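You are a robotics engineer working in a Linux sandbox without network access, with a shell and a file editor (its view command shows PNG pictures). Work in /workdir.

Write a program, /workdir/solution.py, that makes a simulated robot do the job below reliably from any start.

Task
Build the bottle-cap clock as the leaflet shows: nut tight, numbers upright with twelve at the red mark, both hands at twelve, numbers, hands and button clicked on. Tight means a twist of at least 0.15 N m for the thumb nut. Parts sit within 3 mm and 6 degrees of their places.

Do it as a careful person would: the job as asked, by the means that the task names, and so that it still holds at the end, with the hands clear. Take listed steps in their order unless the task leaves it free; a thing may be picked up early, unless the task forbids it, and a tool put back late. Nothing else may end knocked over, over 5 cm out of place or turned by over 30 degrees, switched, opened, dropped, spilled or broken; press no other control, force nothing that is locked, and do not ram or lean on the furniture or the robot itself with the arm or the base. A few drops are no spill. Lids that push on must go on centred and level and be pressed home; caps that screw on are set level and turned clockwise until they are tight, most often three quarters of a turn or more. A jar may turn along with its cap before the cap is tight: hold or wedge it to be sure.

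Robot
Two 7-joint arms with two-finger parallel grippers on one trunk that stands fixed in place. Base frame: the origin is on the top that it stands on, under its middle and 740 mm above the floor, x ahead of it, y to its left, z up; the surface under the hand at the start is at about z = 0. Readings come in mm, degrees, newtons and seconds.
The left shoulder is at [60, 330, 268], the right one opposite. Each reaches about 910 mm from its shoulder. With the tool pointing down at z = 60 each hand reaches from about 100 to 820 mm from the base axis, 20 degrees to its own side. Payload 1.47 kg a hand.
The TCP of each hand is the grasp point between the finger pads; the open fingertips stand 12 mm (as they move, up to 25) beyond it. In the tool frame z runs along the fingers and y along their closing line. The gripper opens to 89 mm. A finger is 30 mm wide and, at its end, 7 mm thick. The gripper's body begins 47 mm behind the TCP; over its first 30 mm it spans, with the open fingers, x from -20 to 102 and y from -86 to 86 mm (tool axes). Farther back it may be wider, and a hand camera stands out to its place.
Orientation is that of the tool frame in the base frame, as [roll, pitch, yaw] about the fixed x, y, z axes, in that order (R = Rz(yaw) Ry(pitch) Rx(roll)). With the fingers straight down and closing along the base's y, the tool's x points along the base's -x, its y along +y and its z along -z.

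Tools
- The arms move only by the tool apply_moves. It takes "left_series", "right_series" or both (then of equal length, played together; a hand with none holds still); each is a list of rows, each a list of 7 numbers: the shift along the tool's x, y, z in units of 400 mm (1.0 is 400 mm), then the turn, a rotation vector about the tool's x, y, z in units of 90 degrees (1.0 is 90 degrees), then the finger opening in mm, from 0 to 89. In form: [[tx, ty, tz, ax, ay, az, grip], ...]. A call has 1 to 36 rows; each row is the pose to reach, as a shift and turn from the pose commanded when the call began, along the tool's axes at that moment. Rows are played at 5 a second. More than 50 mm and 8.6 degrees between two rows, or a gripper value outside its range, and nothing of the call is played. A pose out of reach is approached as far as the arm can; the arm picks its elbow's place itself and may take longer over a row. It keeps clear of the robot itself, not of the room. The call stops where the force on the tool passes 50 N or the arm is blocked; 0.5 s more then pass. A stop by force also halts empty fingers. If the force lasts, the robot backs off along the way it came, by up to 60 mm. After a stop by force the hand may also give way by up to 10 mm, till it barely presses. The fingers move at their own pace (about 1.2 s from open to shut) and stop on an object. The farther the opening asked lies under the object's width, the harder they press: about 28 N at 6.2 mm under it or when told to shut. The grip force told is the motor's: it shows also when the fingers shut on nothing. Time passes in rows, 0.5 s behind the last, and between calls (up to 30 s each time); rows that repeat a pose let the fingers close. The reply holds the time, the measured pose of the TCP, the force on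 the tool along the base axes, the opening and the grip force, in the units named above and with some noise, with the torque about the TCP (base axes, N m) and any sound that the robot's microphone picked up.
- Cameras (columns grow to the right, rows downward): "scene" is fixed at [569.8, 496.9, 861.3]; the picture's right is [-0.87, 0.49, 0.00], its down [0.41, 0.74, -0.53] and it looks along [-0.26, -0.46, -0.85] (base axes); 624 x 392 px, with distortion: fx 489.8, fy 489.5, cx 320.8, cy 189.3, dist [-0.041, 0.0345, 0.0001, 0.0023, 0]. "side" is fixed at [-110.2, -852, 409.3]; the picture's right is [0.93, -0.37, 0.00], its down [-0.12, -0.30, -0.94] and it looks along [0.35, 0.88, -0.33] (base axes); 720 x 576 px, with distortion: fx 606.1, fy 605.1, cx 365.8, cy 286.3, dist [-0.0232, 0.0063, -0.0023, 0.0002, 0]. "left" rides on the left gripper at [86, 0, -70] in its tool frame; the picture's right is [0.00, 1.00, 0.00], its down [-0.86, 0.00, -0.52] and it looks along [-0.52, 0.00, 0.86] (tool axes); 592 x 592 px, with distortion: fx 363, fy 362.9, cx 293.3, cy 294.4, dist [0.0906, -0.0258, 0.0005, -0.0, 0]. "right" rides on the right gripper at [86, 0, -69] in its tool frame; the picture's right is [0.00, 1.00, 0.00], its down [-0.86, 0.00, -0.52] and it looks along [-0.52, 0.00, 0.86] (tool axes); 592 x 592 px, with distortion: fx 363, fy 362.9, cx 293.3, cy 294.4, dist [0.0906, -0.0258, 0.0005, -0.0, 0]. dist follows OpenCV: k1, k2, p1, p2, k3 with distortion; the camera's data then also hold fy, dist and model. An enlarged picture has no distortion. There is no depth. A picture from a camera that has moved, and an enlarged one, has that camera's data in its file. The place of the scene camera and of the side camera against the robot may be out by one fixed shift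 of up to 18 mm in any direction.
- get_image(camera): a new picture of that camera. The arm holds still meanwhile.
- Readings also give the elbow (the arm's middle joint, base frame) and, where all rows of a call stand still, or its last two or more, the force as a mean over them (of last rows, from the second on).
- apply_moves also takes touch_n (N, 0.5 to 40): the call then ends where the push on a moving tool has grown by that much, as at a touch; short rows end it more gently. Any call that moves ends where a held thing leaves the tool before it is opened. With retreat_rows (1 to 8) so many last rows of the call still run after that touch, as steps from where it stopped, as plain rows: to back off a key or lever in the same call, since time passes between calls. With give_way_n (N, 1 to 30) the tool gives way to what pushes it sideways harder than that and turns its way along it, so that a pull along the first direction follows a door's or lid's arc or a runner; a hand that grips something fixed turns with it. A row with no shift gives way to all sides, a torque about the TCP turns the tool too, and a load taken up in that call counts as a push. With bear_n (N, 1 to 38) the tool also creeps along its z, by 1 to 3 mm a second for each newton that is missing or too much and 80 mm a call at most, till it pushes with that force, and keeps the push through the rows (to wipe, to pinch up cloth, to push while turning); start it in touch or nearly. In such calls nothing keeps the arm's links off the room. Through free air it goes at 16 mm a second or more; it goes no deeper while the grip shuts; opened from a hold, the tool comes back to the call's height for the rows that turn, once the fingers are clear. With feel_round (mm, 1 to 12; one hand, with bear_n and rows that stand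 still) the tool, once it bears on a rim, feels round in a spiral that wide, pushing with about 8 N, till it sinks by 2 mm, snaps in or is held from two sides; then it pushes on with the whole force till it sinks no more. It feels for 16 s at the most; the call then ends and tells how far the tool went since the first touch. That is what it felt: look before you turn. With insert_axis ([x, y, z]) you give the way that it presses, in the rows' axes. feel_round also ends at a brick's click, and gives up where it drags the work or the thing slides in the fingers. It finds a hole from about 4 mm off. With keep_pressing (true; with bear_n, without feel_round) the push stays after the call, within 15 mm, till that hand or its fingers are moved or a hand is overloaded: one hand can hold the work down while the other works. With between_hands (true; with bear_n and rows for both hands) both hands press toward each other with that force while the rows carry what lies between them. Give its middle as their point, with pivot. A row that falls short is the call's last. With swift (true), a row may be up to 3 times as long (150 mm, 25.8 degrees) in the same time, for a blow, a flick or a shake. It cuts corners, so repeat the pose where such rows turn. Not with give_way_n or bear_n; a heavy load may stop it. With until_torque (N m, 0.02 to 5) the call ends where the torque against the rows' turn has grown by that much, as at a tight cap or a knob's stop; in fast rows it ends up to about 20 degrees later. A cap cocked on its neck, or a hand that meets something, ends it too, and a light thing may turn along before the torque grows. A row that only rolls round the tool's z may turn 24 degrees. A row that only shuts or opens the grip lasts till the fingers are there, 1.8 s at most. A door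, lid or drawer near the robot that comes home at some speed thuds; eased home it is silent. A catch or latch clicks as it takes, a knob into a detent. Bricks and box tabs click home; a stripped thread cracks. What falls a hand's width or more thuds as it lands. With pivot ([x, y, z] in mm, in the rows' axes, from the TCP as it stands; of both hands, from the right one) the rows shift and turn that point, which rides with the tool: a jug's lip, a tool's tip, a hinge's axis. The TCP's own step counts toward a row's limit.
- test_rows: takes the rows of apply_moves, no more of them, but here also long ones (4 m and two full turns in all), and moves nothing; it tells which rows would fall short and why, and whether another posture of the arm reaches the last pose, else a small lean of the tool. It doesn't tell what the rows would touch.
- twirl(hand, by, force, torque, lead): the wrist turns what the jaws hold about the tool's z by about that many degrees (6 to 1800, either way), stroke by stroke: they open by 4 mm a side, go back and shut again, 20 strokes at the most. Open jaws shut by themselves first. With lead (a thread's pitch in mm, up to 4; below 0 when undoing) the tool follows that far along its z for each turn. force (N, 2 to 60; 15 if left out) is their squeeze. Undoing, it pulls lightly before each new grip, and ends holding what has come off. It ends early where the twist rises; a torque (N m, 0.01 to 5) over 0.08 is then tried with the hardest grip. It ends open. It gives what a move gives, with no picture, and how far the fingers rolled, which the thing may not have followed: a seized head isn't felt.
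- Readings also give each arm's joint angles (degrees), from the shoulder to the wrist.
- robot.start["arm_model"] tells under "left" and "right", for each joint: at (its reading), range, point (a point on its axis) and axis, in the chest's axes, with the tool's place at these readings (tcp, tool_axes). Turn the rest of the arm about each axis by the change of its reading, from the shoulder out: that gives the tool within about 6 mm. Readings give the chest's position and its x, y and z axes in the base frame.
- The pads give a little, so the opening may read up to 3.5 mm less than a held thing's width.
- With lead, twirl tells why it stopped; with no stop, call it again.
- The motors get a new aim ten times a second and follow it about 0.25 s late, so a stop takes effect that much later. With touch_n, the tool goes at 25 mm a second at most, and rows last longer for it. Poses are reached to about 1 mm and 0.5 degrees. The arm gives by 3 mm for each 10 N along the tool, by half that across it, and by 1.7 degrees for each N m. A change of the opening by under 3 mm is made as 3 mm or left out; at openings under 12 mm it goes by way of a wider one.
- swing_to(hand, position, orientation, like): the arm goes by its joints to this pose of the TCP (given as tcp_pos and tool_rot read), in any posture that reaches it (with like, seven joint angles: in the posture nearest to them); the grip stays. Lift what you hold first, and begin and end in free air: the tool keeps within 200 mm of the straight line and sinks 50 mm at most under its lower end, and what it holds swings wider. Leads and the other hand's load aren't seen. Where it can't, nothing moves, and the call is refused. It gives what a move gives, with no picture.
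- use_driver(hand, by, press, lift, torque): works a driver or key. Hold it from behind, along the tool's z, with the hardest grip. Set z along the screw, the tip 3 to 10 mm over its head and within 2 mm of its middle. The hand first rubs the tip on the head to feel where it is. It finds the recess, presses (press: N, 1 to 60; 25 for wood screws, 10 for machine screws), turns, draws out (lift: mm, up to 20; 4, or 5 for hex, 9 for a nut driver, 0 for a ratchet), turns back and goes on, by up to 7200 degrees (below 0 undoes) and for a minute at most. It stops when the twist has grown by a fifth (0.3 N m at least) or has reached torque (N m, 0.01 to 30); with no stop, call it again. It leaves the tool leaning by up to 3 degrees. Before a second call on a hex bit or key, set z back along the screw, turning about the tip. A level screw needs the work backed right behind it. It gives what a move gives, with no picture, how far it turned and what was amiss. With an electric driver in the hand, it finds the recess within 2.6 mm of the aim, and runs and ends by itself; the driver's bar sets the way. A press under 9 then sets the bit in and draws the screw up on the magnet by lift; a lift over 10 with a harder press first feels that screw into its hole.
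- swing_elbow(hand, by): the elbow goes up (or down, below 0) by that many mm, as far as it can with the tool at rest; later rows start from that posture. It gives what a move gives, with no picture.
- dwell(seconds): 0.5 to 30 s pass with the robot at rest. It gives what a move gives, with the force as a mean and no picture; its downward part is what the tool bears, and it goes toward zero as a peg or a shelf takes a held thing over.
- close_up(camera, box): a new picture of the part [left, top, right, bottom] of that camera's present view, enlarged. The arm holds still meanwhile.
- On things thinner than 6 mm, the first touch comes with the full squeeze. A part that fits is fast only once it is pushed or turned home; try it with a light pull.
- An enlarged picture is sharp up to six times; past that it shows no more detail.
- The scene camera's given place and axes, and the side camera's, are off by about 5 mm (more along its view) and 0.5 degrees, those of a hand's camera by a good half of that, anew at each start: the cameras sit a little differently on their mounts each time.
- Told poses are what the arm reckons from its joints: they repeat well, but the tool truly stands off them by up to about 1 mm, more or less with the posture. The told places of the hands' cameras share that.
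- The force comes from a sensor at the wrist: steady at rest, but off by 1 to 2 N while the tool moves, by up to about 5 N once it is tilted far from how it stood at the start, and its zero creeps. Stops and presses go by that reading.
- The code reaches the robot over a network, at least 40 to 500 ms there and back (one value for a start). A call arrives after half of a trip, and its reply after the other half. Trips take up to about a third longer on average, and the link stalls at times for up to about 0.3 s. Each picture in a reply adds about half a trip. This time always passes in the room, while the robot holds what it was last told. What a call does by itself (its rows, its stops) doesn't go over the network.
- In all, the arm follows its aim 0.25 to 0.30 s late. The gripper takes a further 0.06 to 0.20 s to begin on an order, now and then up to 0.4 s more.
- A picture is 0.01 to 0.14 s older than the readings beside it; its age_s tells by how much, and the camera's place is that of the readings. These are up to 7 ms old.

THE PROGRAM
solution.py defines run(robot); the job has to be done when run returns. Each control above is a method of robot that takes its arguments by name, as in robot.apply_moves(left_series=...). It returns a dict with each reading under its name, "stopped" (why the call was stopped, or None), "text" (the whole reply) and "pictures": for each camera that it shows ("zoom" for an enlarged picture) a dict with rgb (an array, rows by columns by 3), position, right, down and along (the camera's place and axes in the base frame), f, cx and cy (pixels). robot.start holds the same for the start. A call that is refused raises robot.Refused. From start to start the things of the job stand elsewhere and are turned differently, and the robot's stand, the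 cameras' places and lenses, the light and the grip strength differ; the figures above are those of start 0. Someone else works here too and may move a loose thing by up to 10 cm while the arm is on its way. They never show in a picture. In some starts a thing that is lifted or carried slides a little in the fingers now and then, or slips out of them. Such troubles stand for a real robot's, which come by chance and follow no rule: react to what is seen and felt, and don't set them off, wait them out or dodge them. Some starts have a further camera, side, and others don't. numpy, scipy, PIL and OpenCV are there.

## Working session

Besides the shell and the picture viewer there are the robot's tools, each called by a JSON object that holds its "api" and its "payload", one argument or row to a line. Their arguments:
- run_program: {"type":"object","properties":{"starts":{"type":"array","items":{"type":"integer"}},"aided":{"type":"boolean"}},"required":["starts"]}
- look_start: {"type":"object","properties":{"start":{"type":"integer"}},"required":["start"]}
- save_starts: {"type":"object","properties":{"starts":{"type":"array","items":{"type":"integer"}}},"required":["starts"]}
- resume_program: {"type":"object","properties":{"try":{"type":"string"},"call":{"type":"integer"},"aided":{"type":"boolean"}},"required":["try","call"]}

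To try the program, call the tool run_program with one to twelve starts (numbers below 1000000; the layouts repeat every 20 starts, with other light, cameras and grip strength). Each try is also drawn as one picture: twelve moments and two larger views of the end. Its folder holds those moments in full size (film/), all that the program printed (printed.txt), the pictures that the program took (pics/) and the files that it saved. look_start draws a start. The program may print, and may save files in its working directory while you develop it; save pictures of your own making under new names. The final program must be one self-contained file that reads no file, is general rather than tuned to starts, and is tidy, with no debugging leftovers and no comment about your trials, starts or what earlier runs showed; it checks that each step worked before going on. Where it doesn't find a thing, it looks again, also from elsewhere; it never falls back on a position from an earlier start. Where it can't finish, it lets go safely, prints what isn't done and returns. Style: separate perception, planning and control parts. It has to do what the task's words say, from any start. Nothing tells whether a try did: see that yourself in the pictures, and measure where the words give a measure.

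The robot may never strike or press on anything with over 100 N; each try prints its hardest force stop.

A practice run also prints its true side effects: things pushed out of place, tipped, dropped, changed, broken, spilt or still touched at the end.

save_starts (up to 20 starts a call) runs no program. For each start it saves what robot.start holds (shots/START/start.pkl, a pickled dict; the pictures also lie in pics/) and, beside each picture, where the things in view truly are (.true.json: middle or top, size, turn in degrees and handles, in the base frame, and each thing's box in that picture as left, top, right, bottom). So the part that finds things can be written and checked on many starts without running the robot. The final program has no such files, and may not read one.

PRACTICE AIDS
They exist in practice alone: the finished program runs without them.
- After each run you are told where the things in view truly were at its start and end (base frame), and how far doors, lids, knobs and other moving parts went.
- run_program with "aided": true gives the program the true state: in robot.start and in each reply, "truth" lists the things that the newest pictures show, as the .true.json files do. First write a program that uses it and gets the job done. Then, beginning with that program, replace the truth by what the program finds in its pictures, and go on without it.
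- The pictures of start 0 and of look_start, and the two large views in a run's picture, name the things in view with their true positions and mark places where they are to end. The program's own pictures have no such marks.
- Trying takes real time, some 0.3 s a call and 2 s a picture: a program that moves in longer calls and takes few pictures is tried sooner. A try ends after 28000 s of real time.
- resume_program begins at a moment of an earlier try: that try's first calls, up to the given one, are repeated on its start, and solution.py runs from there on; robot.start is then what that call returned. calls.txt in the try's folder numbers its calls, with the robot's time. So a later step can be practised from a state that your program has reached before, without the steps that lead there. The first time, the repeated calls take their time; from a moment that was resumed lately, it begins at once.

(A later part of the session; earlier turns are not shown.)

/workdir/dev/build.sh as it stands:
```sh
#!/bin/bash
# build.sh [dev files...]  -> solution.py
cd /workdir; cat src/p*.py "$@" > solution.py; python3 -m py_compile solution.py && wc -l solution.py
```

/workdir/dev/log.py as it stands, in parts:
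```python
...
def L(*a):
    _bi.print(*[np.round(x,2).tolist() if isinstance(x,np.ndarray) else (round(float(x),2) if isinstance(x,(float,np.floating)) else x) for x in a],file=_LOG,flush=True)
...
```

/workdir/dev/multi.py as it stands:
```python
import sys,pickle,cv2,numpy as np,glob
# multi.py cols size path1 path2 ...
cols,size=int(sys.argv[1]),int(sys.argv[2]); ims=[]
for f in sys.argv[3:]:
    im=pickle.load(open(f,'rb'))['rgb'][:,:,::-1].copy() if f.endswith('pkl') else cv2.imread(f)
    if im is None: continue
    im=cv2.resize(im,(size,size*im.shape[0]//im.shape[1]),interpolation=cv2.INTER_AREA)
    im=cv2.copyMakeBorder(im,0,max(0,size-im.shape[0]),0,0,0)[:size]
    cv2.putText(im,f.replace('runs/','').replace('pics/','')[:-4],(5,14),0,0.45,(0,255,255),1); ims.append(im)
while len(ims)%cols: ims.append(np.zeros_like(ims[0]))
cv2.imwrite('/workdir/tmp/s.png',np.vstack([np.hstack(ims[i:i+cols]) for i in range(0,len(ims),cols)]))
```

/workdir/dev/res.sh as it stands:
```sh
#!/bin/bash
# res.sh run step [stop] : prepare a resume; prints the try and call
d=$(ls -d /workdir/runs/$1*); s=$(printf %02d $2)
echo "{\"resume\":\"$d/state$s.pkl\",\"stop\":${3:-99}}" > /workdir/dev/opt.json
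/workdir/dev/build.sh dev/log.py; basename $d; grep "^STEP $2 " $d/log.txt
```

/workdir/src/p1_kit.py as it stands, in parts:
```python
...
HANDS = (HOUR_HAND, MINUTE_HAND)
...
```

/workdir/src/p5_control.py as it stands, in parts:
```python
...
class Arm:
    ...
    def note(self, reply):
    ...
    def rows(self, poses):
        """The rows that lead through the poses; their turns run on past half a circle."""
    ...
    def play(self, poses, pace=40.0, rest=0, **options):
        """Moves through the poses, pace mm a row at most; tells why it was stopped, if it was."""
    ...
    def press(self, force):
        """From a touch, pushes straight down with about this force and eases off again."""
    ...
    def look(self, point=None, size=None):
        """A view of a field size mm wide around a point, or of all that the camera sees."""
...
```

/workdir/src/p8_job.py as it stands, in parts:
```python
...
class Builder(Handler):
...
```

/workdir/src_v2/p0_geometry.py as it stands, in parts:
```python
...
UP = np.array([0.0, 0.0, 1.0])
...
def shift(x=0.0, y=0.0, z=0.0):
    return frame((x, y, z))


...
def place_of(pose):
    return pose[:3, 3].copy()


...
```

{"api": "run_program", "payload": {
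  "starts": [63,66,69,76,77,70]
}}

```text
start 63: the program ran to its end; ended at 948 s after 473 calls; force stops 0; side effects: none; picture: runs/031_start63/film.png
truly, at the start (base frame, mm): clock movement middle [117.0, 162.0, 29.0], turned 140.0 degrees; clock face board middle [390.0, 461.0, 42.0], turned -58.0 degrees; steel washer middle [386.0, -19.0, 21.0], turned -90.0 degrees; number cap middle [108.0, -52.0, 26.0], turned -51.0 degrees; number cap middle [131.0, -98.0, 26.0], turned -88.0 degrees; number cap middle [155.0, -144.0, 26.0], turned -58.0 degrees; number cap middle [179.0, -190.0, 26.0], turned -33.0 degrees; number cap middle [154.0, -28.0, 26.0], turned -73.0 degrees; number cap middle [178.0, -74.0, 26.0], turned -45.0 degrees; number cap middle [201.0, -120.0, 26.0], turned -95.0 degrees; number cap middle [225.0, -167.0, 26.0], turned -55.0 degrees; number cap middle [200.0, -4.0, 26.0], turned -78.0 degrees; number cap middle [224.0, -50.0, 26.0], turned -39.0 degrees; number cap middle [248.0, -97.0, 26.0], turned -69.0 degrees; number cap middle [271.0, -143.0, 26.0], turned -28.0 degrees; thumb nut middle [467.0, -65.0, 11.0], turned -84.0 degrees
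truly, at the end (base frame, mm): clock movement middle [357.0, 150.0, 41.0], turned -91.0 degrees; clock face board middle [345.0, 150.0, 35.0], turned -89.0 degrees; steel washer middle [345.0, 150.0, 34.0], turned -81.0 degrees; number cap middle [121.0, -47.0, 26.0], turned -54.0 degrees; number cap middle [139.0, -96.0, 26.0], turned -90.0 degrees; number cap middle [161.0, -143.0, 26.0], turned -60.0 degrees; number cap middle [183.0, -190.0, 26.0], turned -35.0 degrees; number cap middle [168.0, -26.0, 26.0], turned -73.0 degrees; number cap middle [219.0, -27.0, 24.0], turned -135.0 degrees; number cap middle [208.0, -121.0, 26.0], turned -97.0 degrees; number cap middle [230.0, -169.0, 26.0], turned -57.0 degrees; number cap middle [216.0, -5.0, 26.0], turned -80.0 degrees; number cap middle [237.0, -54.0, 26.0], turned -46.0 degrees; number cap middle [255.0, -99.0, 26.0], turned -71.0 degrees; number cap middle [277.0, -147.0, 26.0], turned -30.0 degrees; thumb nut middle [345.0, 150.0, 39.0], turned -112.0 degrees
Setback: the right arm was stopped in row 5 (right hand): the held thing left the tool.
Giving up: the cap 12 is nowhere to be seen.
Not fitted: cap 12, cap 3, cap 6, cap 9, cap 1, cap 4, cap 7, cap 10, cap 2, cap 5, cap 8, cap 11, hour hand, minute hand, button.

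start 66: the program ran to its end; ended at 1529 s after 811 calls; force stops 0; side effects: none; picture: runs/031_start66/film.png
truly, at the start (base frame, mm): clock movement middle [206.0, 379.0, 29.0], turned -64.0 degrees; clock face board middle [438.0, 469.0, 42.0], turned -100.0 degrees; steel washer middle [435.0, 31.0, 21.0], turned -90.0 degrees; number cap middle [236.0, 8.0, 26.0], turned -115.0 degrees; number cap middle [205.0, -34.0, 26.0], turned -152.0 degrees; number cap middle [174.0, -75.0, 26.0], turned -122.0 degrees; number cap middle [143.0, -117.0, 26.0], turned -97.0 degrees; number cap middle [278.0, -23.0, 26.0], turned -137.0 degrees; number cap middle [247.0, -65.0, 26.0], turned -109.0 degrees; number cap middle [216.0, -106.0, 26.0], turned -159.0 degrees; number cap middle [185.0, -148.0, 26.0], turned -119.0 degrees; number cap middle [320.0, -54.0, 26.0], turned -142.0 degrees; number cap middle [289.0, -96.0, 26.0], turned -103.0 degrees; number cap middle [258.0, -138.0, 26.0], turned -133.0 degrees; number cap middle [227.0, -179.0, 26.0], turned -92.0 degrees; thumb nut middle [541.0, 68.0, 5.0], turned 162.0 degrees
truly, at the end (base frame, mm): clock movement middle [356.0, 200.0, 41.0], turned -90.0 degrees; clock face board middle [344.0, 199.0, 35.0], turned -90.0 degrees; steel washer middle [344.0, 200.0, 34.0], turned -68.0 degrees; number cap middle [273.0, 240.0, 40.0], turned -90.0 degrees; number cap middle [385.0, 129.0, 40.0], turned -90.0 degrees; number cap middle [415.0, 241.0, 40.0], turned -90.0 degrees; number cap middle [303.0, 128.0, 40.0], turned -90.0 degrees; number cap middle [344.0, 281.0, 40.0], turned -90.0 degrees; number cap middle [426.0, 200.0, 40.0], turned -90.0 degrees; number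 cap middle [273.0, 158.0, 40.0], turned -90.0 degrees; number cap middle [415.0, 159.0, 40.0], turned -90.0 degrees; number cap middle [344.0, 117.0, 40.0], turned -90.0 degrees; number cap middle [385.0, 271.0, 40.0], turned -90.0 degrees; number cap middle [262.0, 199.0, 40.0], turned -90.0 degrees; number cap middle [303.0, 270.0, 40.0], turned -90.0 degrees; thumb nut middle [344.0, 200.0, 39.0], turned -136.0 degrees
Setback: the hour hand does not click.
Setback: the minute hand is no longer where it was.
Setback: the minute hand does not click.
Setback: the minute hand does not show in its seat.
Giving up: the minute hand is nowhere to be seen.
Not fitted: minute hand, button.

start 69: the program ran to its end; ended at 1273 s after 783 calls; force stops 0; side effects: none; picture: runs/031_start69/film.png
truly, at the start (base frame, mm): clock movement middle [215.0, 521.0, 29.0], turned 102.0 degrees; clock face board middle [426.0, 433.0, 42.0], turned -75.0 degrees; steel washer middle [390.0, -43.0, 21.0], turned -76.0 degrees; number cap middle [104.0, -4.0, 26.0], turned -47.0 degrees; number cap middle [130.0, -49.0, 26.0], turned -84.0 degrees; number cap middle [157.0, -94.0, 26.0], turned -54.0 degrees; number cap middle [184.0, -138.0, 26.0], turned -29.0 degrees; number cap middle [148.0, 22.0, 26.0], turned -69.0 degrees; number cap middle [175.0, -22.0, 26.0], turned -41.0 degrees; number cap middle [202.0, -67.0, 26.0], turned -91.0 degrees; number cap middle [228.0, -112.0, 26.0], turned -51.0 degrees; number cap middle [193.0, 49.0, 26.0], turned -74.0 degrees; number cap middle [220.0, 4.0, 26.0], turned -35.0 degrees; number cap middle [246.0, -40.0, 26.0], turned -65.0 degrees; number cap middle [273.0, -85.0, 26.0], turned -24.0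 degrees; thumb nut middle [532.0, 87.0, 5.0], turned 167.0 degrees
truly, at the end (base frame, mm): clock movement middle [357.0, 200.0, 41.0], turned -91.0 degrees; clock face board middle [346.0, 200.0, 35.0], turned -90.0 degrees; steel washer middle [345.0, 200.0, 34.0], turned -37.0 degrees; number cap middle [274.0, 241.0, 40.0], turned -90.0 degrees; number cap middle [387.0, 129.0, 40.0], turned -90.0 degrees; number cap middle [416.0, 241.0, 40.0], turned -90.0 degrees; number cap middle [305.0, 129.0, 40.0], turned -90.0 degrees; number cap middle [345.0, 282.0, 40.0], turned -90.0 degrees; number cap middle [428.0, 200.0, 40.0], turned -91.0 degrees; number cap middle [275.0, 159.0, 40.0], turned -90.0 degrees; number cap middle [417.0, 159.0, 40.0], turned -90.0 degrees; number cap middle [346.0, 118.0, 40.0], turned -90.0 degrees; number cap middle [386.0, 271.0, 40.0], turned -90.0 degrees; number cap middle [264.0, 200.0, 40.0], turned -90.0 degrees; number cap middle [304.0, 271.0, 40.0], turned -90.0 degrees; thumb nut middle [345.0, 200.0, 39.0], turned -144.0 degrees
Setback: the movement is no longer where it was.
Setback: the hour hand does not click.
Setback: the hour hand does not click.
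Setback: the hour hand does not show in its seat.
Giving up: the hour hand is nowhere to be seen.
Not fitted: hour hand, minute hand, button.

start 76: the program ran to its end; ended at 339 s after 215 calls; force stops 0; side effects: none; picture: runs/031_start76/film.png
truly, at the start (base frame, mm): clock movement middle [61.0, 224.0, 29.0], turned -62.0 degrees; clock face board middle [430.0, 442.0, 42.0], turned -71.0 degrees; steel washer middle [444.0, -82.0, 21.0], turned -90.0 degrees; number cap middle [237.0, -83.0, 26.0], turned -97.0 degrees; number cap middle [220.0, -132.0, 26.0], turned -134.0 degrees; number cap middle [203.0, -182.0, 26.0], turned -104.0 degrees; number cap middle [186.0, -231.0, 26.0], turned -79.0 degrees; number cap middle [286.0, -100.0, 26.0], turned -119.0 degrees; number cap middle [269.0, -149.0, 26.0], turned -91.0 degrees; number cap middle [252.0, -198.0, 26.0], turned -141.0 degrees; number cap middle [235.0, -248.0, 26.0], turned -101.0 degrees; number cap middle [335.0, -117.0, 26.0], turned -124.0 degrees; number cap middle [318.0, -166.0, 26.0], turned -85.0 degrees; number cap middle [301.0, -215.0, 26.0], turned -115.0 degrees; number cap middle [284.0, -265.0, 26.0], turned -74.0 degrees; thumb nut middle [575.0, -153.0, 5.0], turned 10.0 degrees
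truly, at the end (base frame, mm): clock movement middle [356.0, 100.0, 41.0], turned -90.0 degrees; clock face board middle [343.0, 101.0, 37.0], turned -90.0 degrees; steel washer middle [444.0, -82.0, 21.0], turned -90.0 degrees; number cap middle [237.0, -83.0, 26.0], turned -97.0 degrees; number cap middle [220.0, -132.0, 26.0], turned -134.0 degrees; number cap middle [203.0, -182.0, 26.0], turned -104.0 degrees; number cap middle [186.0, -231.0, 26.0], turned -79.0 degrees; number cap middle [286.0, -100.0, 26.0], turned -119.0 degrees; number cap middle [269.0, -149.0, 26.0], turned -91.0 degrees; number cap middle [252.0, -198.0, 26.0], turned -141.0 degrees; number cap middle [235.0, -248.0, 26.0], turned -101.0 degrees; number cap middle [335.0, -117.0, 26.0], turned -124.0 degrees; number cap middle [318.0, -166.0, 26.0], turned -85.0 degrees; number cap middle [301.0, -215.0, 26.0], turned -115.0 degrees; number cap middle [284.0, -265.0, 26.0], turned -74.0 degrees; thumb nut middle [575.0, -153.0, 5.0], turned 10.0 degrees
Setback: the left arm was stopped in row 7 (left hand): the held thing left the tool.
Setback: the left arm found no clear way.
Setback: the board is 1.1 mm aside, 2.7 mm high and turned by 0 degrees.
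Setback: the board is 1.8 mm aside, 3.0 mm high and turned by 0 degrees.
Setback: the board is 2.0 mm aside, 2.9 mm high and turned by 0 degrees.
Setback: the board is 2.0 mm aside, 3.0 mm high and turned by 0 degrees.
Setback: the board is 1.7 mm aside, 2.9 mm high and turned by 0 degrees.
Setback: the board is 2.1 mm aside, 2.9 mm high and turned by 0 degrees.
Setback: the board is 1.7 mm aside, 2.9 mm high and turned by 0 degrees.
Setback: the board is 1.9 mm aside, 3.0 mm high and turned by 0 degrees.
Giving up: a step failed 8 times.
Not fitted: board, washer, nut, cap 12, cap 3, cap 6, cap 9, cap 1, cap 4, cap 7, cap 10, cap 2, cap 5, cap 8, cap 11, hour hand, minute hand, button.

start 77: the program ran to its end; ended at 1381 s after 802 calls; force stops 0; side effects: none; picture: runs/031_start77/film.png
truly, at the start (base frame, mm): clock movement middle [84.0, 169.0, 29.0], turned -20.0 degrees; clock face board middle [391.0, 311.0, 42.0], turned -83.0 degrees; steel washer middle [429.0, -113.0, 21.0], turned -96.0 degrees; number cap middle [154.0, -47.0, 26.0], turned -86.0 degrees; number cap middle [147.0, -98.0, 26.0], turned -123.0 degrees; number cap middle [140.0, -150.0, 26.0], turned -93.0 degrees; number cap middle [133.0, -201.0, 26.0], turned -68.0 degrees; number cap middle [206.0, -54.0, 26.0], turned -108.0 degrees; number cap middle [198.0, -106.0, 26.0], turned -80.0 degrees; number cap middle [191.0, -157.0, 26.0], turned -130.0 degrees; number cap middle [184.0, -209.0, 26.0], turned -90.0 degrees; number cap middle [257.0, -61.0, 26.0], turned -113.0 degrees; number cap middle [250.0, -113.0, 26.0], turned -74.0 degrees; number cap middle [243.0, -164.0, 26.0], turned -104.0 degrees; number cap middle [236.0, -216.0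, 26.0], turned -63.0 degrees; thumb nut middle [495.0, -200.0, 11.0], turned -115.0 degrees
truly, at the end (base frame, mm): clock movement middle [357.0, 100.0, 41.0], turned -91.0 degrees; clock face board middle [344.0, 101.0, 35.0], turned -90.0 degrees; steel washer middle [345.0, 100.0, 34.0], turned -53.0 degrees; number cap middle [273.0, 141.0, 40.0], turned -90.0 degrees; number cap middle [386.0, 30.0, 40.0], turned -90.0 degrees; number cap middle [415.0, 142.0, 40.0], turned -90.0 degrees; number cap middle [304.0, 29.0, 40.0], turned -90.0 degrees; number cap middle [344.0, 183.0, 40.0], turned -90.0 degrees; number cap middle [426.0, 101.0, 40.0], turned -90.0 degrees; number cap middle [274.0, 59.0, 40.0], turned -90.0 degrees; number cap middle [416.0, 60.0, 40.0], turned -89.0 degrees; number cap middle [345.0, 19.0, 40.0], turned -90.0 degrees; number cap middle [385.0, 172.0, 40.0], turned -90.0 degrees; number cap middle [262.0, 100.0, 40.0], turned -90.0 degrees; number cap middle [303.0, 171.0, 40.0], turned -90.0 degrees; thumb nut middle [345.0, 100.0, 39.0], turned 5.0 degrees
Setback: the hour hand does not show in its seat.
Giving up: the hour hand is nowhere to be seen.
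Not fitted: hour hand, minute hand, button.

start 70: the program ran to its end; ended at 1648 s after 979 calls; force stops 1, the hardest at 50 N; side effects: clock bench glue bottle tipped; clock bench glue bottle was pushed out of place; picture: runs/031_start70/film.png
truly, at the start (base frame, mm): clock movement middle [74.0, 217.0, 29.0], turned 47.0 degrees; clock face board middle [414.0, 366.0, 42.0], turned -110.0 degrees; steel washer middle [355.0, -82.0, 21.0], turned -88.0 degrees; number cap middle [173.0, -77.0, 26.0], turned -92.0 degrees; number cap middle [160.0, -128.0, 26.0], turned -129.0 degrees; number cap middle [148.0, -178.0, 26.0], turned -99.0 degrees; number cap middle [135.0, -229.0, 26.0], turned -74.0 degrees; number cap middle [223.0, -90.0, 26.0], turned -114.0 degrees; number cap middle [211.0, -140.0, 26.0], turned -86.0 degrees; number cap middle [198.0, -191.0, 26.0], turned -136.0 degrees; number cap middle [186.0, -241.0, 26.0], turned -96.0 degrees; number cap middle [274.0, -103.0, 26.0], turned -119.0 degrees; number cap middle [261.0, -153.0, 26.0], turned -80.0 degrees; number cap middle [249.0, -204.0, 26.0], turned -110.0 degrees; number cap middle [236.0, -254.0, 26.0], turned -69.0 degrees; thumb nut middle [391.0, -141.0, 15.0], turned -82.0 degrees
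truly, at the end (base frame, mm): clock movement middle [356.0, 101.0, 41.0], turned -90.0 degrees; clock face board middle [344.0, 100.0, 35.0], turned -90.0 degrees; steel washer middle [344.0, 101.0, 34.0], turned -54.0 degrees; number cap middle [273.0, 141.0, 40.0], turned -90.0 degrees; number cap middle [385.0, 29.0, 40.0], turned -90.0 degrees; number cap middle [415.0, 141.0, 40.0], turned -90.0 degrees; number cap middle [303.0, 29.0, 40.0], turned -85.0 degrees; number cap middle [344.0, 182.0, 40.0], turned -90.0 degrees; number cap middle [426.0, 100.0, 40.0], turned -90.0 degrees; number cap middle [273.0, 59.0, 40.0], turned -90.0 degrees; number cap middle [415.0, 59.0, 40.0], turned -90.0 degrees; number cap middle [344.0, 18.0, 40.0], turned -90.0 degrees; number cap middle [385.0, 171.0, 40.0], turned -90.0 degrees; number cap middle [262.0, 100.0, 40.0], turned -90.0 degrees; number cap middle [303.0, 171.0, 40.0], turned -90.0 degrees; thumb nut middle [344.0, 101.0, 39.0], turned -82.0 degrees
Setback: the movement catches above its seat.
Setback: the hour hand does not click.
Setback: the hour hand does not click.
Setback: the hour hand does not click.
Setback: the hour hand does not click.
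Setback: the hour hand does not show in its seat.
Setback: the right arm was stopped in row 10 (right hand): the force on the tool passed its limit at 50 N (the readings are from after the stop).
Giving up: the hour hand is nowhere to be seen.
Not fitted: hour hand, minute hand, button.
```

```bash
cd /workdir && cat dev/show.sh; W=170 dev/show.sh 031_start77 18 19 | head -70
```

```text
#!/bin/bash
# show.sh run [from-step [to-step]] : log without motion lines (unless they have extras)
f=$(ls -d /workdir/runs/$1*)/log.txt
awk -v a=${2:-0} -v b=${3:-99} '/^STEP/{s=$2} s>=a&&s<=b' $f | grep -v '^    view' | grep -vP '^    [lr] #.*\]$' | cut -c1-${W:-230}
STEP 18 hour hand after call 595 real 696
  plan hour hand R grasp [369.3, -221.6, 33.0, 2.1, 36.0] to [339.7, -193.7, 28.7, 29.1, 0.0] part [329.68, -199.25, 0.0, 89.06, 0.0] room 8.0 hold [-11.5, -0.0, 28.73] c
 > take hour hand
  refine hour hand v [133] [377.61, -223.87, 3.89, 65.12, 36.03] d [0.68, -0.99, 0.14, 0.02, -0.05, 0.77] shown 0.93
 > check_load
  held hour hand v 134 [329.83, -199.38, 19.71, 90.74, 0.7] tool d [-0.13, 0.28, -0.06, 0.7, -0.09, -1.41] shown 0.93
 > set_down
    r #608 1073.9 [338.8, -193.3, 28.1, 27.7, 0.5] w 14.3 F [1.3, -0.5, 1.4] stopped in row 7 (right hand): TOUCH
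 > locate hour hand [330.0, -180.0, 4.5]
  blobs hour hand [136, 135, 137] [329.31, -199.33, 0.33, 89.1, 0.05] cpu 1.74
  refine hour hand v [136, 135, 137] [329.3, -199.32, 0.32, 89.09, 0.0] d [0.0, 0.01, -0.01, 0.0, 0.0, -0.01] shown 0.94
  plan hour hand R grasp [329.3, -199.3, 27.0, 89.1, 0.0] to [345.7, 99.2, 72.5, 0.3, 0.0] part [345.67, 99.2, 45.79, 0.31, 0.0] room 8.0 hold [0.0, -0.0, 26.73] cpu 0.17
 > measure_shaft
  agree dial [140] [345.05, 99.4, 28.12, 0.29, 0.08] 0.97
  agree shaft [138, 139] [345.8, 99.1, 11.04, -0.1, 0.08] 0.75
 > take hour hand
  refine hour hand v [141] [329.41, -199.25, 0.4, 89.1, 0.0] d [0.07, -0.11, 0.08, 0.0, 0.0, 0.01] shown 0.97
 > insert hour hand
 > check_load
  held hour hand v 142 [346.7, 98.31, 80.55, 1.22, 0.74] tool d [0.55, 1.19, 0.54, -0.52, -0.41, -0.72] shown 0.95
  agree dial [143] [345.12, 99.35, 27.74, 0.26, 0.0] 0.91
    r #641 1120.5 [345.6, 99.9, 80.2, -0.4, 0.6] w 15.0 F [0.8, -1.2, 1.0] stopped in row 15 (right hand): TOUCH
 > aim hour hand
  refine hour hand v [144] [345.38, 99.24, 53.81, 1.86, 8.15] d [-0.63, 0.26, 0.06, 7.52, 2.34, 1.47] shown 0.29
  refine hour hand v [145] [345.86, 99.18, 48.68, -0.46, 4.72] d [-0.12, 0.18, -5.07, -2.86, 3.59, -0.61] shown 0.51
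PRINT Setback: the hour hand does not show in its seat.
 > let_go
 > search hour hand
 > locate hour hand [288.48, -7.5, 36.0]
 > locate hour hand [394.39, 219.42, 38.0]
 > locate hour hand [401.55, 247.84, 38.0]
 > locate hour hand [286.47, -7.0, 36.0]
 > locate hour hand [397.18, 219.61, 38.0]
 > locate hour hand [401.21, 247.85, 38.0]
 > locate hour hand [263.22, -22.37, 8.0]
 > locate hour hand [247.88, -31.52, 10.0]
 > locate hour hand [252.63, -28.85, 4.0]
 > locate hour hand [276.5, -9.42, 36.0]
 > locate hour hand [383.5, 206.14, 38.0]
 > locate hour hand [233.3, -744.22, 4.0]
 > locate hour hand [343.47, 215.22, 22.0]
  blobs hour hand [183, 182] None cpu 1.21
 > locate hour hand [326.73, 302.97, 38.0]
PRINT Giving up: the hour hand is nowhere to be seen.
 > let_go
PRINT Not fitted: hour hand, minute hand, button.
real 891.08 calls 802 views 186
```

```bash
cd /workdir && python3 dev/multi.py 3 500 runs/031_start77/o142.jpg runs/031_start77/o144.jpg runs/031_start77/o145.jpg; W=170 dev/show.sh 031_start69 18 19 | grep -v locate | head -60
```

```text
STEP 18 hour hand after call 600 real 671
  plan hour hand R grasp [435.0, -127.8, 37.0, 42.7, 0.0] to [345.1, 199.6, 72.5, -0.3, 0.2] part [345.13, 199.55, 45.75, -0.3, 0.18] room 8.0 hold [0.0, -0.0, 26.73] cpu
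 > measure_shaft
  agree dial [138] [345.63, 199.69, 27.75, -0.32, 0.08] 0.96
  agree shaft [136, 137] [345.06, 200.48, 11.25, -0.31, 0.67] 0.74
 > take hour hand
  refine hour hand v [139] [434.76, -127.83, 10.16, 42.84, 0.0] d [-0.2, 0.21, -0.13, 0.0, 0.0, 0.12] shown 0.99
 > insert hour hand
 > check_load
  held hour hand v 140 [344.42, 199.86, 80.19, -0.1, 0.61] tool d [-0.56, -0.28, 0.38, 0.35, -0.76, -0.15] shown 0.98
  agree dial [141] [345.47, 199.83, 27.88, -0.3, 0.08] 0.94
    r #622 1020.6 [345.1, 199.7, 74.5, -0.4, 0.8] w 14.8 F [-0.3, -0.3, 1.6] stopped in row 18 (right hand): TOUCH
 > aim hour hand
  refine hour hand v [142] [344.07, 200.11, 47.94, 0.43, 5.78] d [-0.28, 0.09, 0.77, 0.71, 5.88, 0.5] shown 0.96
  offset hour hand [0.83, 2.27, 5.85, 0.72]
  offset hour hand [0.83, 2.27, 5.85, 0.72]
  offset hour hand [0.83, 2.27, 5.85, 0.72]
  offset hour hand [0.83, 2.27, 5.85, 0.72]
    r #628 1027.2 [344.8, 199.8, 74.4, -0.1, 0.1] w 14.8 F [-0.4, -0.1, 1.5] stopped in row 2 (right hand): TOUCH
 > aim hour hand
  refine hour hand v [143] [344.65, 200.55, 48.01, -0.64, 4.58] d [-0.2, 0.7, 0.34, 2.53, 3.89, -0.63] shown 0.98
  offset hour hand [0.52, 2.33, 4.61, -0.34]
  offset hour hand [0.52, 2.33, 4.61, -0.34]
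  offset hour hand [0.52, 2.33, 4.61, -0.34]
  offset hour hand [0.52, 2.33, 4.61, -0.34]
    r #635 1036.8 [344.8, 200.0, 74.4, -0.1, 0.1] w 14.8 F [-0.6, -0.1, 1.3] stopped in row 2 (right hand): TOUCH
PRINT Setback: the hour hand does not click.
 > let_go
  offset hour hand [0.07, 1.99, 0.0, 0.2]
 > aim hour hand
  refine hour hand v [144] [344.53, 199.96, 48.02, 4.69, 4.99] d [-0.31, -0.09, 0.35, -2.69, 4.49, 4.88] shown 0.9
  offset hour hand [0.4, 2.34, 5.09, 4.99]
  offset hour hand [0.4, 2.34, 5.09, 4.99]
  offset hour hand [0.4, 2.34, 5.09, 4.99]
  offset hour hand [0.4, 2.34, 5.09, 4.99]
    r #654 1069.1 [345.4, 200.1, 74.4, 180.0, 0.1] w 14.8 F [-0.6, -0.3, 1.5] stopped in row 2 (right hand): TOUCH
  refine hour hand v [145] [344.7, 200.63, 48.05, -0.84, 4.18] d [-0.57, 0.58, 0.4, 3.4, 2.56, -0.86] shown 0.92
  offset hour hand [0.57, 2.38, 4.18, -0.54]
  offset hour hand [0.57, 2.38, 4.18, -0.54]
  offset hour hand [0.57, 2.38, 4.18, -0.54]
  offset hour hand [0.57, 2.38, 4.18, -0.54]
 > aim hour hand
  refine hour hand v [146] [344.69, 199.97, 48.1, 1.47, 0.47] d [-0.89, -0.13, 0.83, -0.52, 0.41, 1.77] shown 0.62
  offset hour hand [0.24, 2.42, 0.55, 1.77]
  offset hour hand [0.24, 2.42, 0.55, 1.77]
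  offset hour hand [0.24, 2.42, 0.55, 1.77]
  offset hour hand [0.24, 2.42, 0.55, 1.77]
    r #667 1084.3 [344.8, 200.1, 74.6, 179.7, 0.2] w 14.8 F [-0.7, 0.1, 1.7] stopped in row 2 (right hand): TOUCH
PRINT Setback: the hour hand does not click.
 > let_go
  offset hour hand [0.01, 2.19, 0.13, 0.0]
 > aim hour hand
  refine hour hand v [147] [344.42, 200.74, 48.53, -3.79, 5.64] d [-0.48, 0.64, 0.66, 1.46, 5.72, -3.56] shown 0.52
PRINT Setback: the hour hand does not show in its seat.
 > let_go
 > search hour hand
  blobs hour hand [157, 159] None cpu 1.0
  blobs hour hand [168, 169] None cpu 1.02
PRINT Giving up: the hour hand is nowhere to be seen.
 > let_go
```

View /workdir/tmp/s.png

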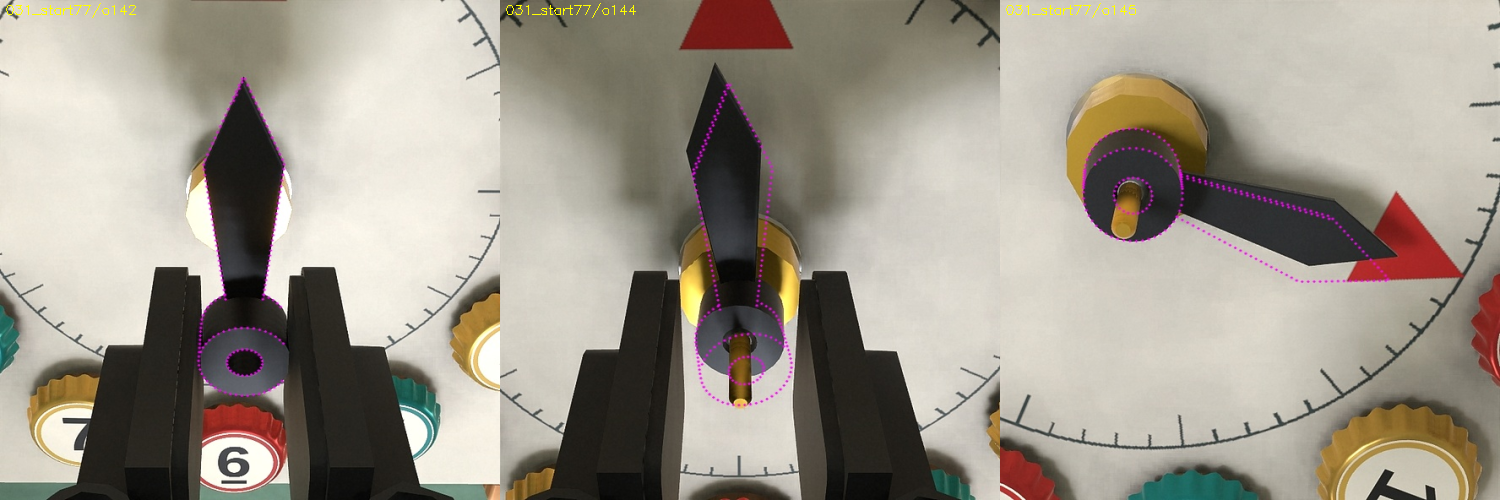

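```bash
cd /workdir && awk '/^STEP/{s=$2} s==18' runs/031_start69/log.txt | grep -P '^    [lr] #' | sed -n 14,34p | cut -c1-150; grep -n "^6[23][0-9]\b" runs/031_start69/calls.txt | sed -n 8,14p | cut -c1-400; awk '/^STEP/{s=$2} s==18' runs/030_start40/log.txt | grep -P '^    [lr] #|RES' | sed -n 14,34p | cut -c1-150;
```

```text
    r #627 1025.9 [344.8, 199.8, 74.4, -0.1, 0.1] w 14.8 F [-0.6, -0.1, 0.8]
    r #628 1027.2 [344.8, 199.8, 74.4, -0.1, 0.1] w 14.8 F [-0.4, -0.1, 1.5] stopped in row 2 (right hand): TOUCH
    r #629 1030.6 [344.8, 200.1, 73.2, -0.1, 0.1] w 14.8 F [-0.5, -0.5, 1.7]
    r #630 1032.1 [344.8, 200.1, 73.2, -0.1, 0.1] w 23.0 F [-0.4, 0.0, 0.8]
    r #632 1033.1 [344.8, 200.0, 74.5, -0.6, 0.1] w 23.0 F [-0.6, -0.1, 0.8]
    r #633 1034.5 [344.8, 200.0, 74.5, -0.6, 0.1] w 14.8 F [-0.5, -0.1, 0.9]
    r #634 1035.6 [344.9, 200.0, 74.4, -0.1, 0.1] w 14.8 F [-0.5, -0.1, 0.9]
    r #635 1036.8 [344.8, 200.0, 74.4, -0.1, 0.1] w 14.8 F [-0.6, -0.1, 1.3] stopped in row 2 (right hand): TOUCH
    r #636 1041.4 [344.7, 199.7, 73.3, -0.1, 0.1] w 14.8 F [0.2, -0.1, 0.7]
    r #637 1042.9 [344.7, 199.7, 74.2, -0.1, 0.1] w 23.0 F [-0.6, 0.1, 0.7]
    r #638 1044.0 [344.7, 199.7, 74.2, -0.1, 0.1] w 23.0 F [-0.4, -0.1, 0.9]
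    r #639 1045.0 [344.7, 199.7, 74.1, -0.1, 0.1] w 27.4 F [-0.4, -0.1, 0.8]
    r #640 1046.6 [344.5, 199.6, 123.7, -0.1, 0.1] w 27.4 F [-0.3, 0.0, 0.8]
    r #642 1049.8 [263.5, 49.8, 259.6, -0.1, 0.1] w 27.4 F [-0.4, 0.3, 1.0]
    r #643 1051.8 [248.9, 22.7, 279.5, 61.8, 0.1] w 27.4 F [-0.4, 0.2, 0.8]
    r #644 1052.9 [249.0, 22.8, 279.5, 61.6, 0.1] w 27.4 F [-0.4, 0.2, 0.8]
    r #645 1053.9 [249.0, 22.8, 279.6, 61.6, 0.1] w 27.4 F [-0.6, 0.1, 0.9]
    r #647 1057.9 [366.9, 194.4, 154.9, 120.3, 0.1] w 60.1 F [-0.6, 0.2, 0.9]
    r #650 1063.4 [345.0, 199.7, 90.0, -175.1, 0.1] w 23.0 F [-0.4, 0.2, 0.9]
    r #651 1065.3 [345.4, 200.2, 74.8, -175.1, 0.1] w 23.0 F [-0.6, 0.2, 1.0]
    r #652 1066.7 [345.4, 200.1, 74.8, -175.1, 0.1] w 14.8 F [-0.4, -0.2, 1.0]
627:627 1025.9 s apply_moves
628:628 1027.2 s apply_moves
629:629 1030.6 s apply_moves
630:630 1032.1 s apply_moves
631:631 1032.2 s close_up
632:632 1033.1 s apply_moves
633:633 1034.5 s apply_moves
    l #603 1080.6 [345.4, 49.5, 75.0, 179.9, 0.1] w 14.8 F [-0.2, -0.6, -1.2]
    l #604 1081.8 [345.4, 49.5, 74.9, 179.9, 0.1] w 14.8 F [-0.3, -0.8, -0.6] stopped in row 2 (left hand): TOUCH
    l #605 1083.2 [345.6, 49.3, 74.3, 179.9, 0.2] w 14.8 F [-1.3, 0.9, 3.6]
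RES 2 [-1.3, 0.9, 3.6] 74.3 14.8 21.9 False
    l #606 1084.5 [345.6, 49.3, 74.2, 179.9, 0.2] w 14.8 F [-1.9, 2.3, 6.6]
RES 3 [-1.9, 2.3, 6.6] 74.2 14.8 21.5 False
    l #607 1085.8 [345.7, 49.2, 74.0, 179.9, 0.3] w 14.8 F [-2.5, 3.5, 9.4]
RES 4 [-2.5, 3.5, 9.4] 74.0 14.8 21.5 False
    l #608 1087.1 [345.7, 49.2, 74.0, 179.9, 0.3] w 14.8 F [-2.4, 3.4, 9.4]
RES 5 [-2.4, 3.4, 9.4] 74.0 14.8 22.3 False
    l #609 1088.5 [345.7, 49.2, 73.1, 179.9, 0.3] w 14.8 F [-2.3, 3.9, 9.9] heard: snap
RES 6 [-2.3, 3.9, 9.9] 73.1 14.8 21.4 True
    l #610 1089.8 [345.7, 49.3, 73.2, 179.9, 0.2] w 14.8 F [-0.2, -0.7, -1.0]
    l #611 1091.3 [345.7, 49.3, 73.1, -179.6, 0.2] w 23.0 F [-0.5, -1.0, -1.2]
    l #612 1092.6 [345.5, 49.7, 97.8, -179.7, 0.1] w 23.0 F [-0.2, -1.0, -1.4]
    l #614 1097.6 [333.1, 62.4, 121.2, -44.7, 0.1] w 60.1 F [-0.2, -0.9, -1.3]
```

```bash
cd /workdir && cat > dev/exp_press3.py <<'EOF'
def _press(arm,force):
    touch=arm.aim
    for k in range(2,14):
        p=shift(z=-k)@touch
        arm.note(arm.robot.apply_moves(**arm.rows([p,p,p]))); arm.aim=p
        L('RES',k,arm.force,arm.tool[2,3],arm.width,arm.reply[arm.side+'_finger_force'],arm.reply[arm.side+'_torque'],arm.clicked)
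        if arm.clicked or arm.force[2]>36: break
    arm.look(place_of(arm.tool)-UP*25,70)
    arm.play([shift(z=-1)@touch],2)
Arm.press=_press
if _OPT.get('direct'):
    _ins=Builder.insert
    def _insert(self,part,spin):
        _ins(self,part,spin)
        if part in HANDS: self.arm.press(20)
    Builder.insert=_insert
TRIES=1
EOF
dev/res.sh 031_start69 18 20 && dev/build.sh dev/log.py dev/exp_press3.py; W=170 dev/show.sh 031_start66 18 19 | grep -v -E "locate|offset" | head -60
```

```text
2578 solution.py
031_start69
STEP 18 hour hand after call 600 real 671
2595 solution.py
STEP 18 hour hand after call 571 real 684
  plan hour hand R grasp [427.0, -107.9, 36.9, 72.2, 0.0] to [344.2, 199.5, 73.0, 0.5, 0.2] part [344.26, 199.62, 46.29, 0.52, 0.25] room 8.0 hold [0.0, -0.0, 26.73] cpu 
 > measure_shaft
  agree dial [133] [343.83, 199.96, 28.1, 0.47, 0.2] 0.97
  agree shaft [131, 132] [345.2, 200.63, 12.18, 0.25, 0.67] 0.72
 > take hour hand
  refine hour hand v [134] [426.87, -107.98, 10.07, 72.39, 0.0] d [-0.12, 0.15, -0.12, 0.0, 0.0, 0.17] shown 0.98
 > insert hour hand
 > check_load
  held hour hand v 135 [344.01, 200.85, 80.96, 0.3, 0.79] tool d [-0.47, -0.03, -0.19, 0.49, -0.08, 0.3] shown 0.98
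  agree dial [136] [343.83, 199.96, 28.21, 0.53, 0.16] 0.93
    r #593 1134.8 [344.8, 201.0, 81.7, 0.5, 0.4] w 15.0 F [-0.5, 0.1, 0.1] stopped in row 15 (right hand): TOUCH
 > aim hour hand
  refine hour hand v [137] [346.01, 200.87, 55.7, -0.2, 15.17] d [1.54, -0.05, 1.04, -6.42, 14.0, 0.23] shown 0.53
  refine hour hand v [138] [344.52, 200.61, 49.03, 0.64, 6.23] d [0.05, -0.33, -5.62, -0.07, 6.35, 0.32] shown 0.86
    r #605 1154.8 [344.8, 200.6, 75.4, -179.3, 0.1] w 15.0 F [-0.2, -0.1, 1.1] stopped in row 3 (right hand): TOUCH
 > aim hour hand
  refine hour hand v [139] [344.67, 200.53, 48.5, 0.65, 4.31] d [-0.06, -0.07, -0.23, 2.68, 3.42, -0.12] shown 0.98
    r #612 1166.2 [344.8, 200.7, 75.2, -179.3, 0.1] w 15.0 F [-0.4, -0.2, 0.9] stopped in row 2 (right hand): TOUCH
PRINT Setback: the hour hand does not click.
 > let_go
 > aim hour hand
  refine hour hand v [140] [343.78, 200.3, 48.81, -1.65, 4.95] d [-0.98, -0.34, 0.34, -1.28, 4.81, -2.29] shown 0.67
    r #631 1202.9 [345.1, 200.6, 75.4, -179.4, 0.1] w 15.0 F [-0.3, -0.3, 0.9] stopped in row 2 (right hand): TOUCH
 > aim hour hand
  refine hour hand v [141] [343.73, 199.87, 48.22, 0.47, 4.76] d [-1.28, -0.7, -0.43, -2.55, 4.13, -0.06] shown 0.78
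    r #638 1214.6 [344.6, 200.5, 74.9, -179.5, 0.0] w 13.9 F [-0.4, -0.3, 0.9] stopped in row 2 (right hand): TOUCH
    r #639 1219.3 [344.6, 200.3, 72.5, -179.5, 0.1] w 13.9 F [1.1, -0.2, 0.4] heard: snap
 > confirm hour hand
  agree dial [142] [343.02, 199.72, 27.97, 0.24, 0.18] 0.94
  refine hour hand v [143] [343.76, 200.44, 46.79, -0.85, 0.23] d [-0.16, 0.15, 1.02, 0.07, 0.06, -1.35] shown 0.55
  refine hour hand v [144] [343.78, 200.48, 46.62, -0.94, 0.39] d [-0.13, 0.19, 0.84, -0.02, 0.47, -1.44] shown 0.58
STEP 19 minute hand after call 649 real 771
  plan minute hand R grasp [534.6, -66.7, 30.6, -175.3, 13.9] to [491.0, -263.0, 26.7, 8.8, 0.0] part [482.09, -264.34, 0.0, 8.84, 0.0] room 8.0 hold [-9.0, -0.0, 26.73] 
 > take minute hand
  refine minute hand v [145] [537.11, -65.85, 2.54, -174.9, 13.83] d [-0.15, -0.03, 0.11, -0.0, 0.02, 0.36] shown 0.03
PRINT Setback: the minute hand is no longer where it was.
 > let_go
 > search minute hand
  blobs minute hand [149, 147, 148] [582.53, -109.7, 0.04, 170.75, 0.17] cpu 1.73
  refine minute hand v [149, 147, 148] [582.51, -109.69, 0.01, 170.76, 0.0] d [0.02, -0.01, -0.04, 0.0, 0.0, 0.01] shown 0.89
  plan minute hand R grasp [582.5, -109.7, 27.2, 170.8, 0.0] to [343.9, 200.2, 83.0, 0.2, 0.2] part [343.9, 200.26, 55.77, 0.24, 0.17] room 8.0 hold [0.0, -0.0, 27.23] cp
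 > take minute hand
  refine minute hand v [150] [582.75, -109.75, 0.14, 170.78, 0.0] d [-0.25, 0.02, 0.13, 0.0, 0.0, 0.02] shown 0.98
 > insert minute hand
 > check_load
  held minute hand v 151 [344.0, 200.13, 84.15, -0.19, 0.4] tool d [-0.57, 0.15, -0.21, 0.08, 0.13, 0.56] shown 0.95
  agree dial [152] [343.14, 199.71, 27.94, 0.14, 0.1] 0.93
    r #690 1307.8 [344.3, 200.5, 95.1, 0.4, 0.4] w 15.0 F [-0.4, -0.2, 0.1] stopped in row 6 (right hand): TOUCH
 > check_load
  held minute hand v 153 [344.25, 200.55, 74.31, -0.23, 0.72] tool d [0.13, -0.0, 0.14, 0.13, 0.37, 0.03] shown 0.96
    r #694 1313.1 [344.8, 200.7, 95.2, 0.9, 0.4] w 15.0 F [-0.4, -0.2, 0.3] stopped in row 6 (right hand): TOUCH
 > check_load
  held minute hand v 154 [343.9, 200.06, 74.08, 0.29, 0.14] tool d [0.14, 0.0, 0.13, -0.04, -0.17, -0.01] shown 0.97
    r #698 1318.2 [345.0, 200.7, 95.4, 0.9, 0.4] w 15.0 F [-0.8, -0.1, 0.5] stopped in row 5 (right hand): TOUCH
 > check_load
  held minute hand v 155 [344.5, 200.26, 75.42, 0.28, 0.13] tool d [-0.41, 0.08, 0.06, 0.01, 0.12, 0.01] shown 0.96
    r #702 1323.4 [344.6, 200.9, 95.5, 0.9, 0.4] w 15.0 F [-0.7, -0.6, 0.3] stopped in row 6 (right hand): TOUCH
 > check_load
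  held minute hand v 156 [344.12, 200.97, 74.74, 0.29, 0.26] tool d [0.24, -0.31, 0.09, -0.13, -0.13, -0.02] shown 0.95
```

{"api": "resume_program", "payload": {
  "try": "031_start69",
  "call": 600
}}

```text
start 69: the program ran to its end; ended at 1088 s after 78 calls; force stops 0; side effects: none; picture: runs/032_start69/film.png
truly, at the start (base frame, mm): clock movement middle [215.0, 521.0, 29.0], turned 102.0 degrees; clock face board middle [426.0, 433.0, 42.0], turned -75.0 degrees; steel washer middle [390.0, -43.0, 21.0], turned -76.0 degrees; number cap middle [104.0, -4.0, 26.0], turned -47.0 degrees; number cap middle [130.0, -49.0, 26.0], turned -84.0 degrees; number cap middle [157.0, -94.0, 26.0], turned -54.0 degrees; number cap middle [184.0, -138.0, 26.0], turned -29.0 degrees; number cap middle [148.0, 22.0, 26.0], turned -69.0 degrees; number cap middle [175.0, -22.0, 26.0], turned -41.0 degrees; number cap middle [202.0, -67.0, 26.0], turned -91.0 degrees; number cap middle [228.0, -112.0, 26.0], turned -51.0 degrees; number cap middle [193.0, 49.0, 26.0], turned -74.0 degrees; number cap middle [220.0, 4.0, 26.0], turned -35.0 degrees; number cap middle [246.0, -40.0, 26.0], turned -65.0 degrees; number cap middle [273.0, -85.0, 26.0], turned -24.0 degrees; thumb nut middle [532.0, 87.0, 5.0], turned 167.0 degrees
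truly, at the end (base frame, mm): clock movement middle [357.0, 200.0, 41.0], turned -91.0 degrees; clock face board middle [345.0, 200.0, 35.0], turned -90.0 degrees; steel washer middle [345.0, 200.0, 34.0], turned -37.0 degrees; number cap middle [274.0, 240.0, 40.0], turned -90.0 degrees; number cap middle [387.0, 129.0, 40.0], turned -90.0 degrees; number cap middle [416.0, 241.0, 40.0], turned -90.0 degrees; number cap middle [305.0, 128.0, 40.0], turned -90.0 degrees; number cap middle [345.0, 282.0, 40.0], turned -90.0 degrees; number cap middle [427.0, 200.0, 40.0], turned -90.0 degrees; number cap middle [275.0, 158.0, 40.0], turned -90.0 degrees; number cap middle [417.0, 159.0, 40.0], turned -90.0 degrees; number cap middle [346.0, 118.0, 40.0], turned -90.0 degrees; number cap middle [386.0, 271.0, 40.0], turned -90.0 degrees; number cap middle [263.0, 199.0, 40.0], turned -90.0 degrees; number cap middle [304.0, 270.0, 40.0], turned -90.0 degrees; thumb nut middle [345.0, 200.0, 39.0], turned -143.0 degrees
Setback: the hour hand does not click.
Giving up: a step failed 1 times.
Not fitted: hour hand, minute hand, button.
```

```bash
cd /workdir && grep -E "RES|refine|view" runs/032_start69/log.txt | tail -34 | cut -c1-150; ls runs/032_start69/v*.pkl | tail -4
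```

```text
    view 6 r #620
    view 7 r #624
  refine hour hand v [7] [344.81, 199.74, 47.41, -0.08, 1.57] d [-0.22, 0.0, -0.16, -0.88, 1.4, 0.38] shown 0.96
RES 2 [-1.6, -2.7, 6.9] 73.2 14.8 21.1 [-0.06, -0.04, -0.01] False
RES 3 [-2.1, -3.5, 8.7] 73.1 14.8 21.3 [-0.11, -0.03, -0.01] False
RES 4 [-2.6, -4.3, 10.3] 73.1 14.8 20.6 [-0.15, -0.04, -0.01] False
RES 5 [-3.1, -5.6, 12.2] 73.0 14.8 20.9 [-0.14, -0.03, -0.01] False
RES 6 [-2.0, -5.3, 13.2] 72.9 14.8 21.2 [-0.14, -0.01, -0.01] False
RES 7 [-2.2, -5.1, 12.9] 72.0 14.8 21.3 [-0.16, -0.05, -0.01] False
RES 8 [-2.2, -5.3, 13.3] 71.0 14.8 21.1 [-0.15, -0.04, -0.01] False
RES 9 [-2.2, -5.4, 13.3] 70.3 14.8 21.4 [-0.12, -0.05, -0.01] False
RES 10 [-1.8, -4.6, 12.4] 68.7 14.8 20.4 [-0.11, -0.05, -0.01] False
RES 11 [-2.1, -5.1, 13.3] 68.6 14.8 20.8 [-0.15, -0.02, -0.02] False
RES 12 [-2.6, -6.1, 15.0] 68.6 14.8 20.0 [-0.19, -0.02, -0.02] False
RES 13 [-3.0, -7.0, 16.9] 68.6 14.8 20.6 [-0.25, 0.01, -0.01] False
    view 8 r #641
    view 9 r #644
  refine hour hand v [9] [344.28, 199.67, 48.19, 7.03, 5.45] d [-1.0, -0.22, 1.63, -0.44, 5.75, 7.31] shown 0.98
    view 10 r #650
  refine hour hand v [10] [344.23, 200.16, 47.73, 0.32, 5.58] d [-0.28, 0.36, 0.36, 1.4, 5.27, 0.55] shown 0.97
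RES 2 [-1.6, -2.2, 6.6] 73.6 15.1 21.3 [-0.13, -0.08, -0.02] False
RES 3 [-2.2, -3.1, 8.1] 73.1 14.8 21.5 [-0.14, -0.11, -0.02] False
RES 4 [-2.6, -4.3, 9.9] 73.0 14.8 21.4 [-0.17, -0.09, -0.02] False
RES 5 [-2.8, -5.1, 11.9] 72.8 14.8 21.7 [-0.18, -0.07, -0.01] False
RES 6 [-2.7, -5.0, 11.7] 72.7 14.8 21.3 [-0.17, -0.07, -0.01] False
RES 7 [-3.1, -6.3, 13.2] 72.6 14.8 21.4 [-0.19, -0.05, 0.0] False
RES 8 [-2.9, -6.6, 13.3] 71.0 14.8 21.9 [-0.17, -0.02, -0.01] False
RES 9 [-2.1, -5.8, 13.2] 70.9 14.8 21.3 [-0.15, -0.07, 0.0] False
RES 10 [-1.5, -5.3, 12.0] 69.0 14.8 20.9 [-0.16, -0.04, -0.01] False
RES 11 [-1.8, -5.7, 13.0] 68.5 14.8 20.5 [-0.17, -0.04, -0.01] False
RES 12 [-2.2, -6.6, 15.2] 68.5 14.8 21.2 [-0.24, -0.02, -0.01] False
RES 13 [-2.7, -7.8, 16.9] 68.5 14.8 20.5 [-0.23, -0.03, 0.0] False
    view 11 r #667
real 615.42 calls 678 views 11
runs/032_start69/v008.pkl
runs/032_start69/v009.pkl
runs/032_start69/v010.pkl
runs/032_start69/v011.pkl
```

```bash
cd /workdir && for f in runs/02[2-9]*/log.txt; do echo $f; awk '/^STEP/{s=$2} s==18||s==19' $f | grep -A6 '> press_home' | grep -P '^    [lr] #' | sed -E 's/.*\] w ([0-9.]+) F (\[[^]]*\])(.*)/\1\3/; s/ stopped in row.*TOUCH/T/; s/ heard: snap/*/' | tr '\n' ' ' | cut -c1-400; echo; done
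```

```text
runs/022_start5/log.txt
19.2 19.2 6.5 6.5T 5.9* 5.9 19.2 19.2 6.5 6.5T 6.8* 6.8 

runs/023_start20/log.txt

runs/023_start23/log.txt

runs/023_start24/log.txt
19.2 19.2 6.4 6.4T 3.6* 3.6 19.2 19.2 6.4 6.4 6.0* 6.0 

runs/023_start26/log.txt

runs/023_start27/log.txt

runs/023_start37/log.txt

runs/024_start24/log.txt

runs/025_start40/log.txt
19.1 19.1 8.6 8.6T 3.5 3.5 22.6 22.6 8.2 8.2T 3.5* 3.5 19.1 19.1 8.6 8.6T 3.5 3.5 23.0 23.0 8.6 8.6T 8.2* 8.2 

runs/025_start43/log.txt

runs/025_start46/log.txt

runs/025_start47/log.txt
19.2 19.2 6.3 6.3T 6.3* 6.3 19.2 19.2 8.5 8.5T 8.1* 8.1 

runs/025_start48/log.txt
19.2 19.2 8.0 8.4T 3.6* 3.6 19.2 19.2 6.4 6.4T 6.4 6.4 22.4 22.4 7.1 7.1T 7.1* 7.1 

runs/025_start49/log.txt
18.8 18.8 8.0 8.0T 3.6* 3.6 19.2 19.2 8.4 8.4T 8.0 8.0 22.8 22.8 8.0 8.0T 3.6* 3.6 

runs/025_start52/log.txt
19.1 19.1 8.4 8.4T 7.7* 7.7 19.1 19.1 8.4 8.4T 3.5* 3.5 

runs/025_start57/log.txt

runs/027_start46/log.txt

runs/028_start46/log.txt

runs/029_start40/log.txt
19.1 19.1 8.6 8.6T 8.6 19.1 19.1 8.6 8.6T 8.6 
```

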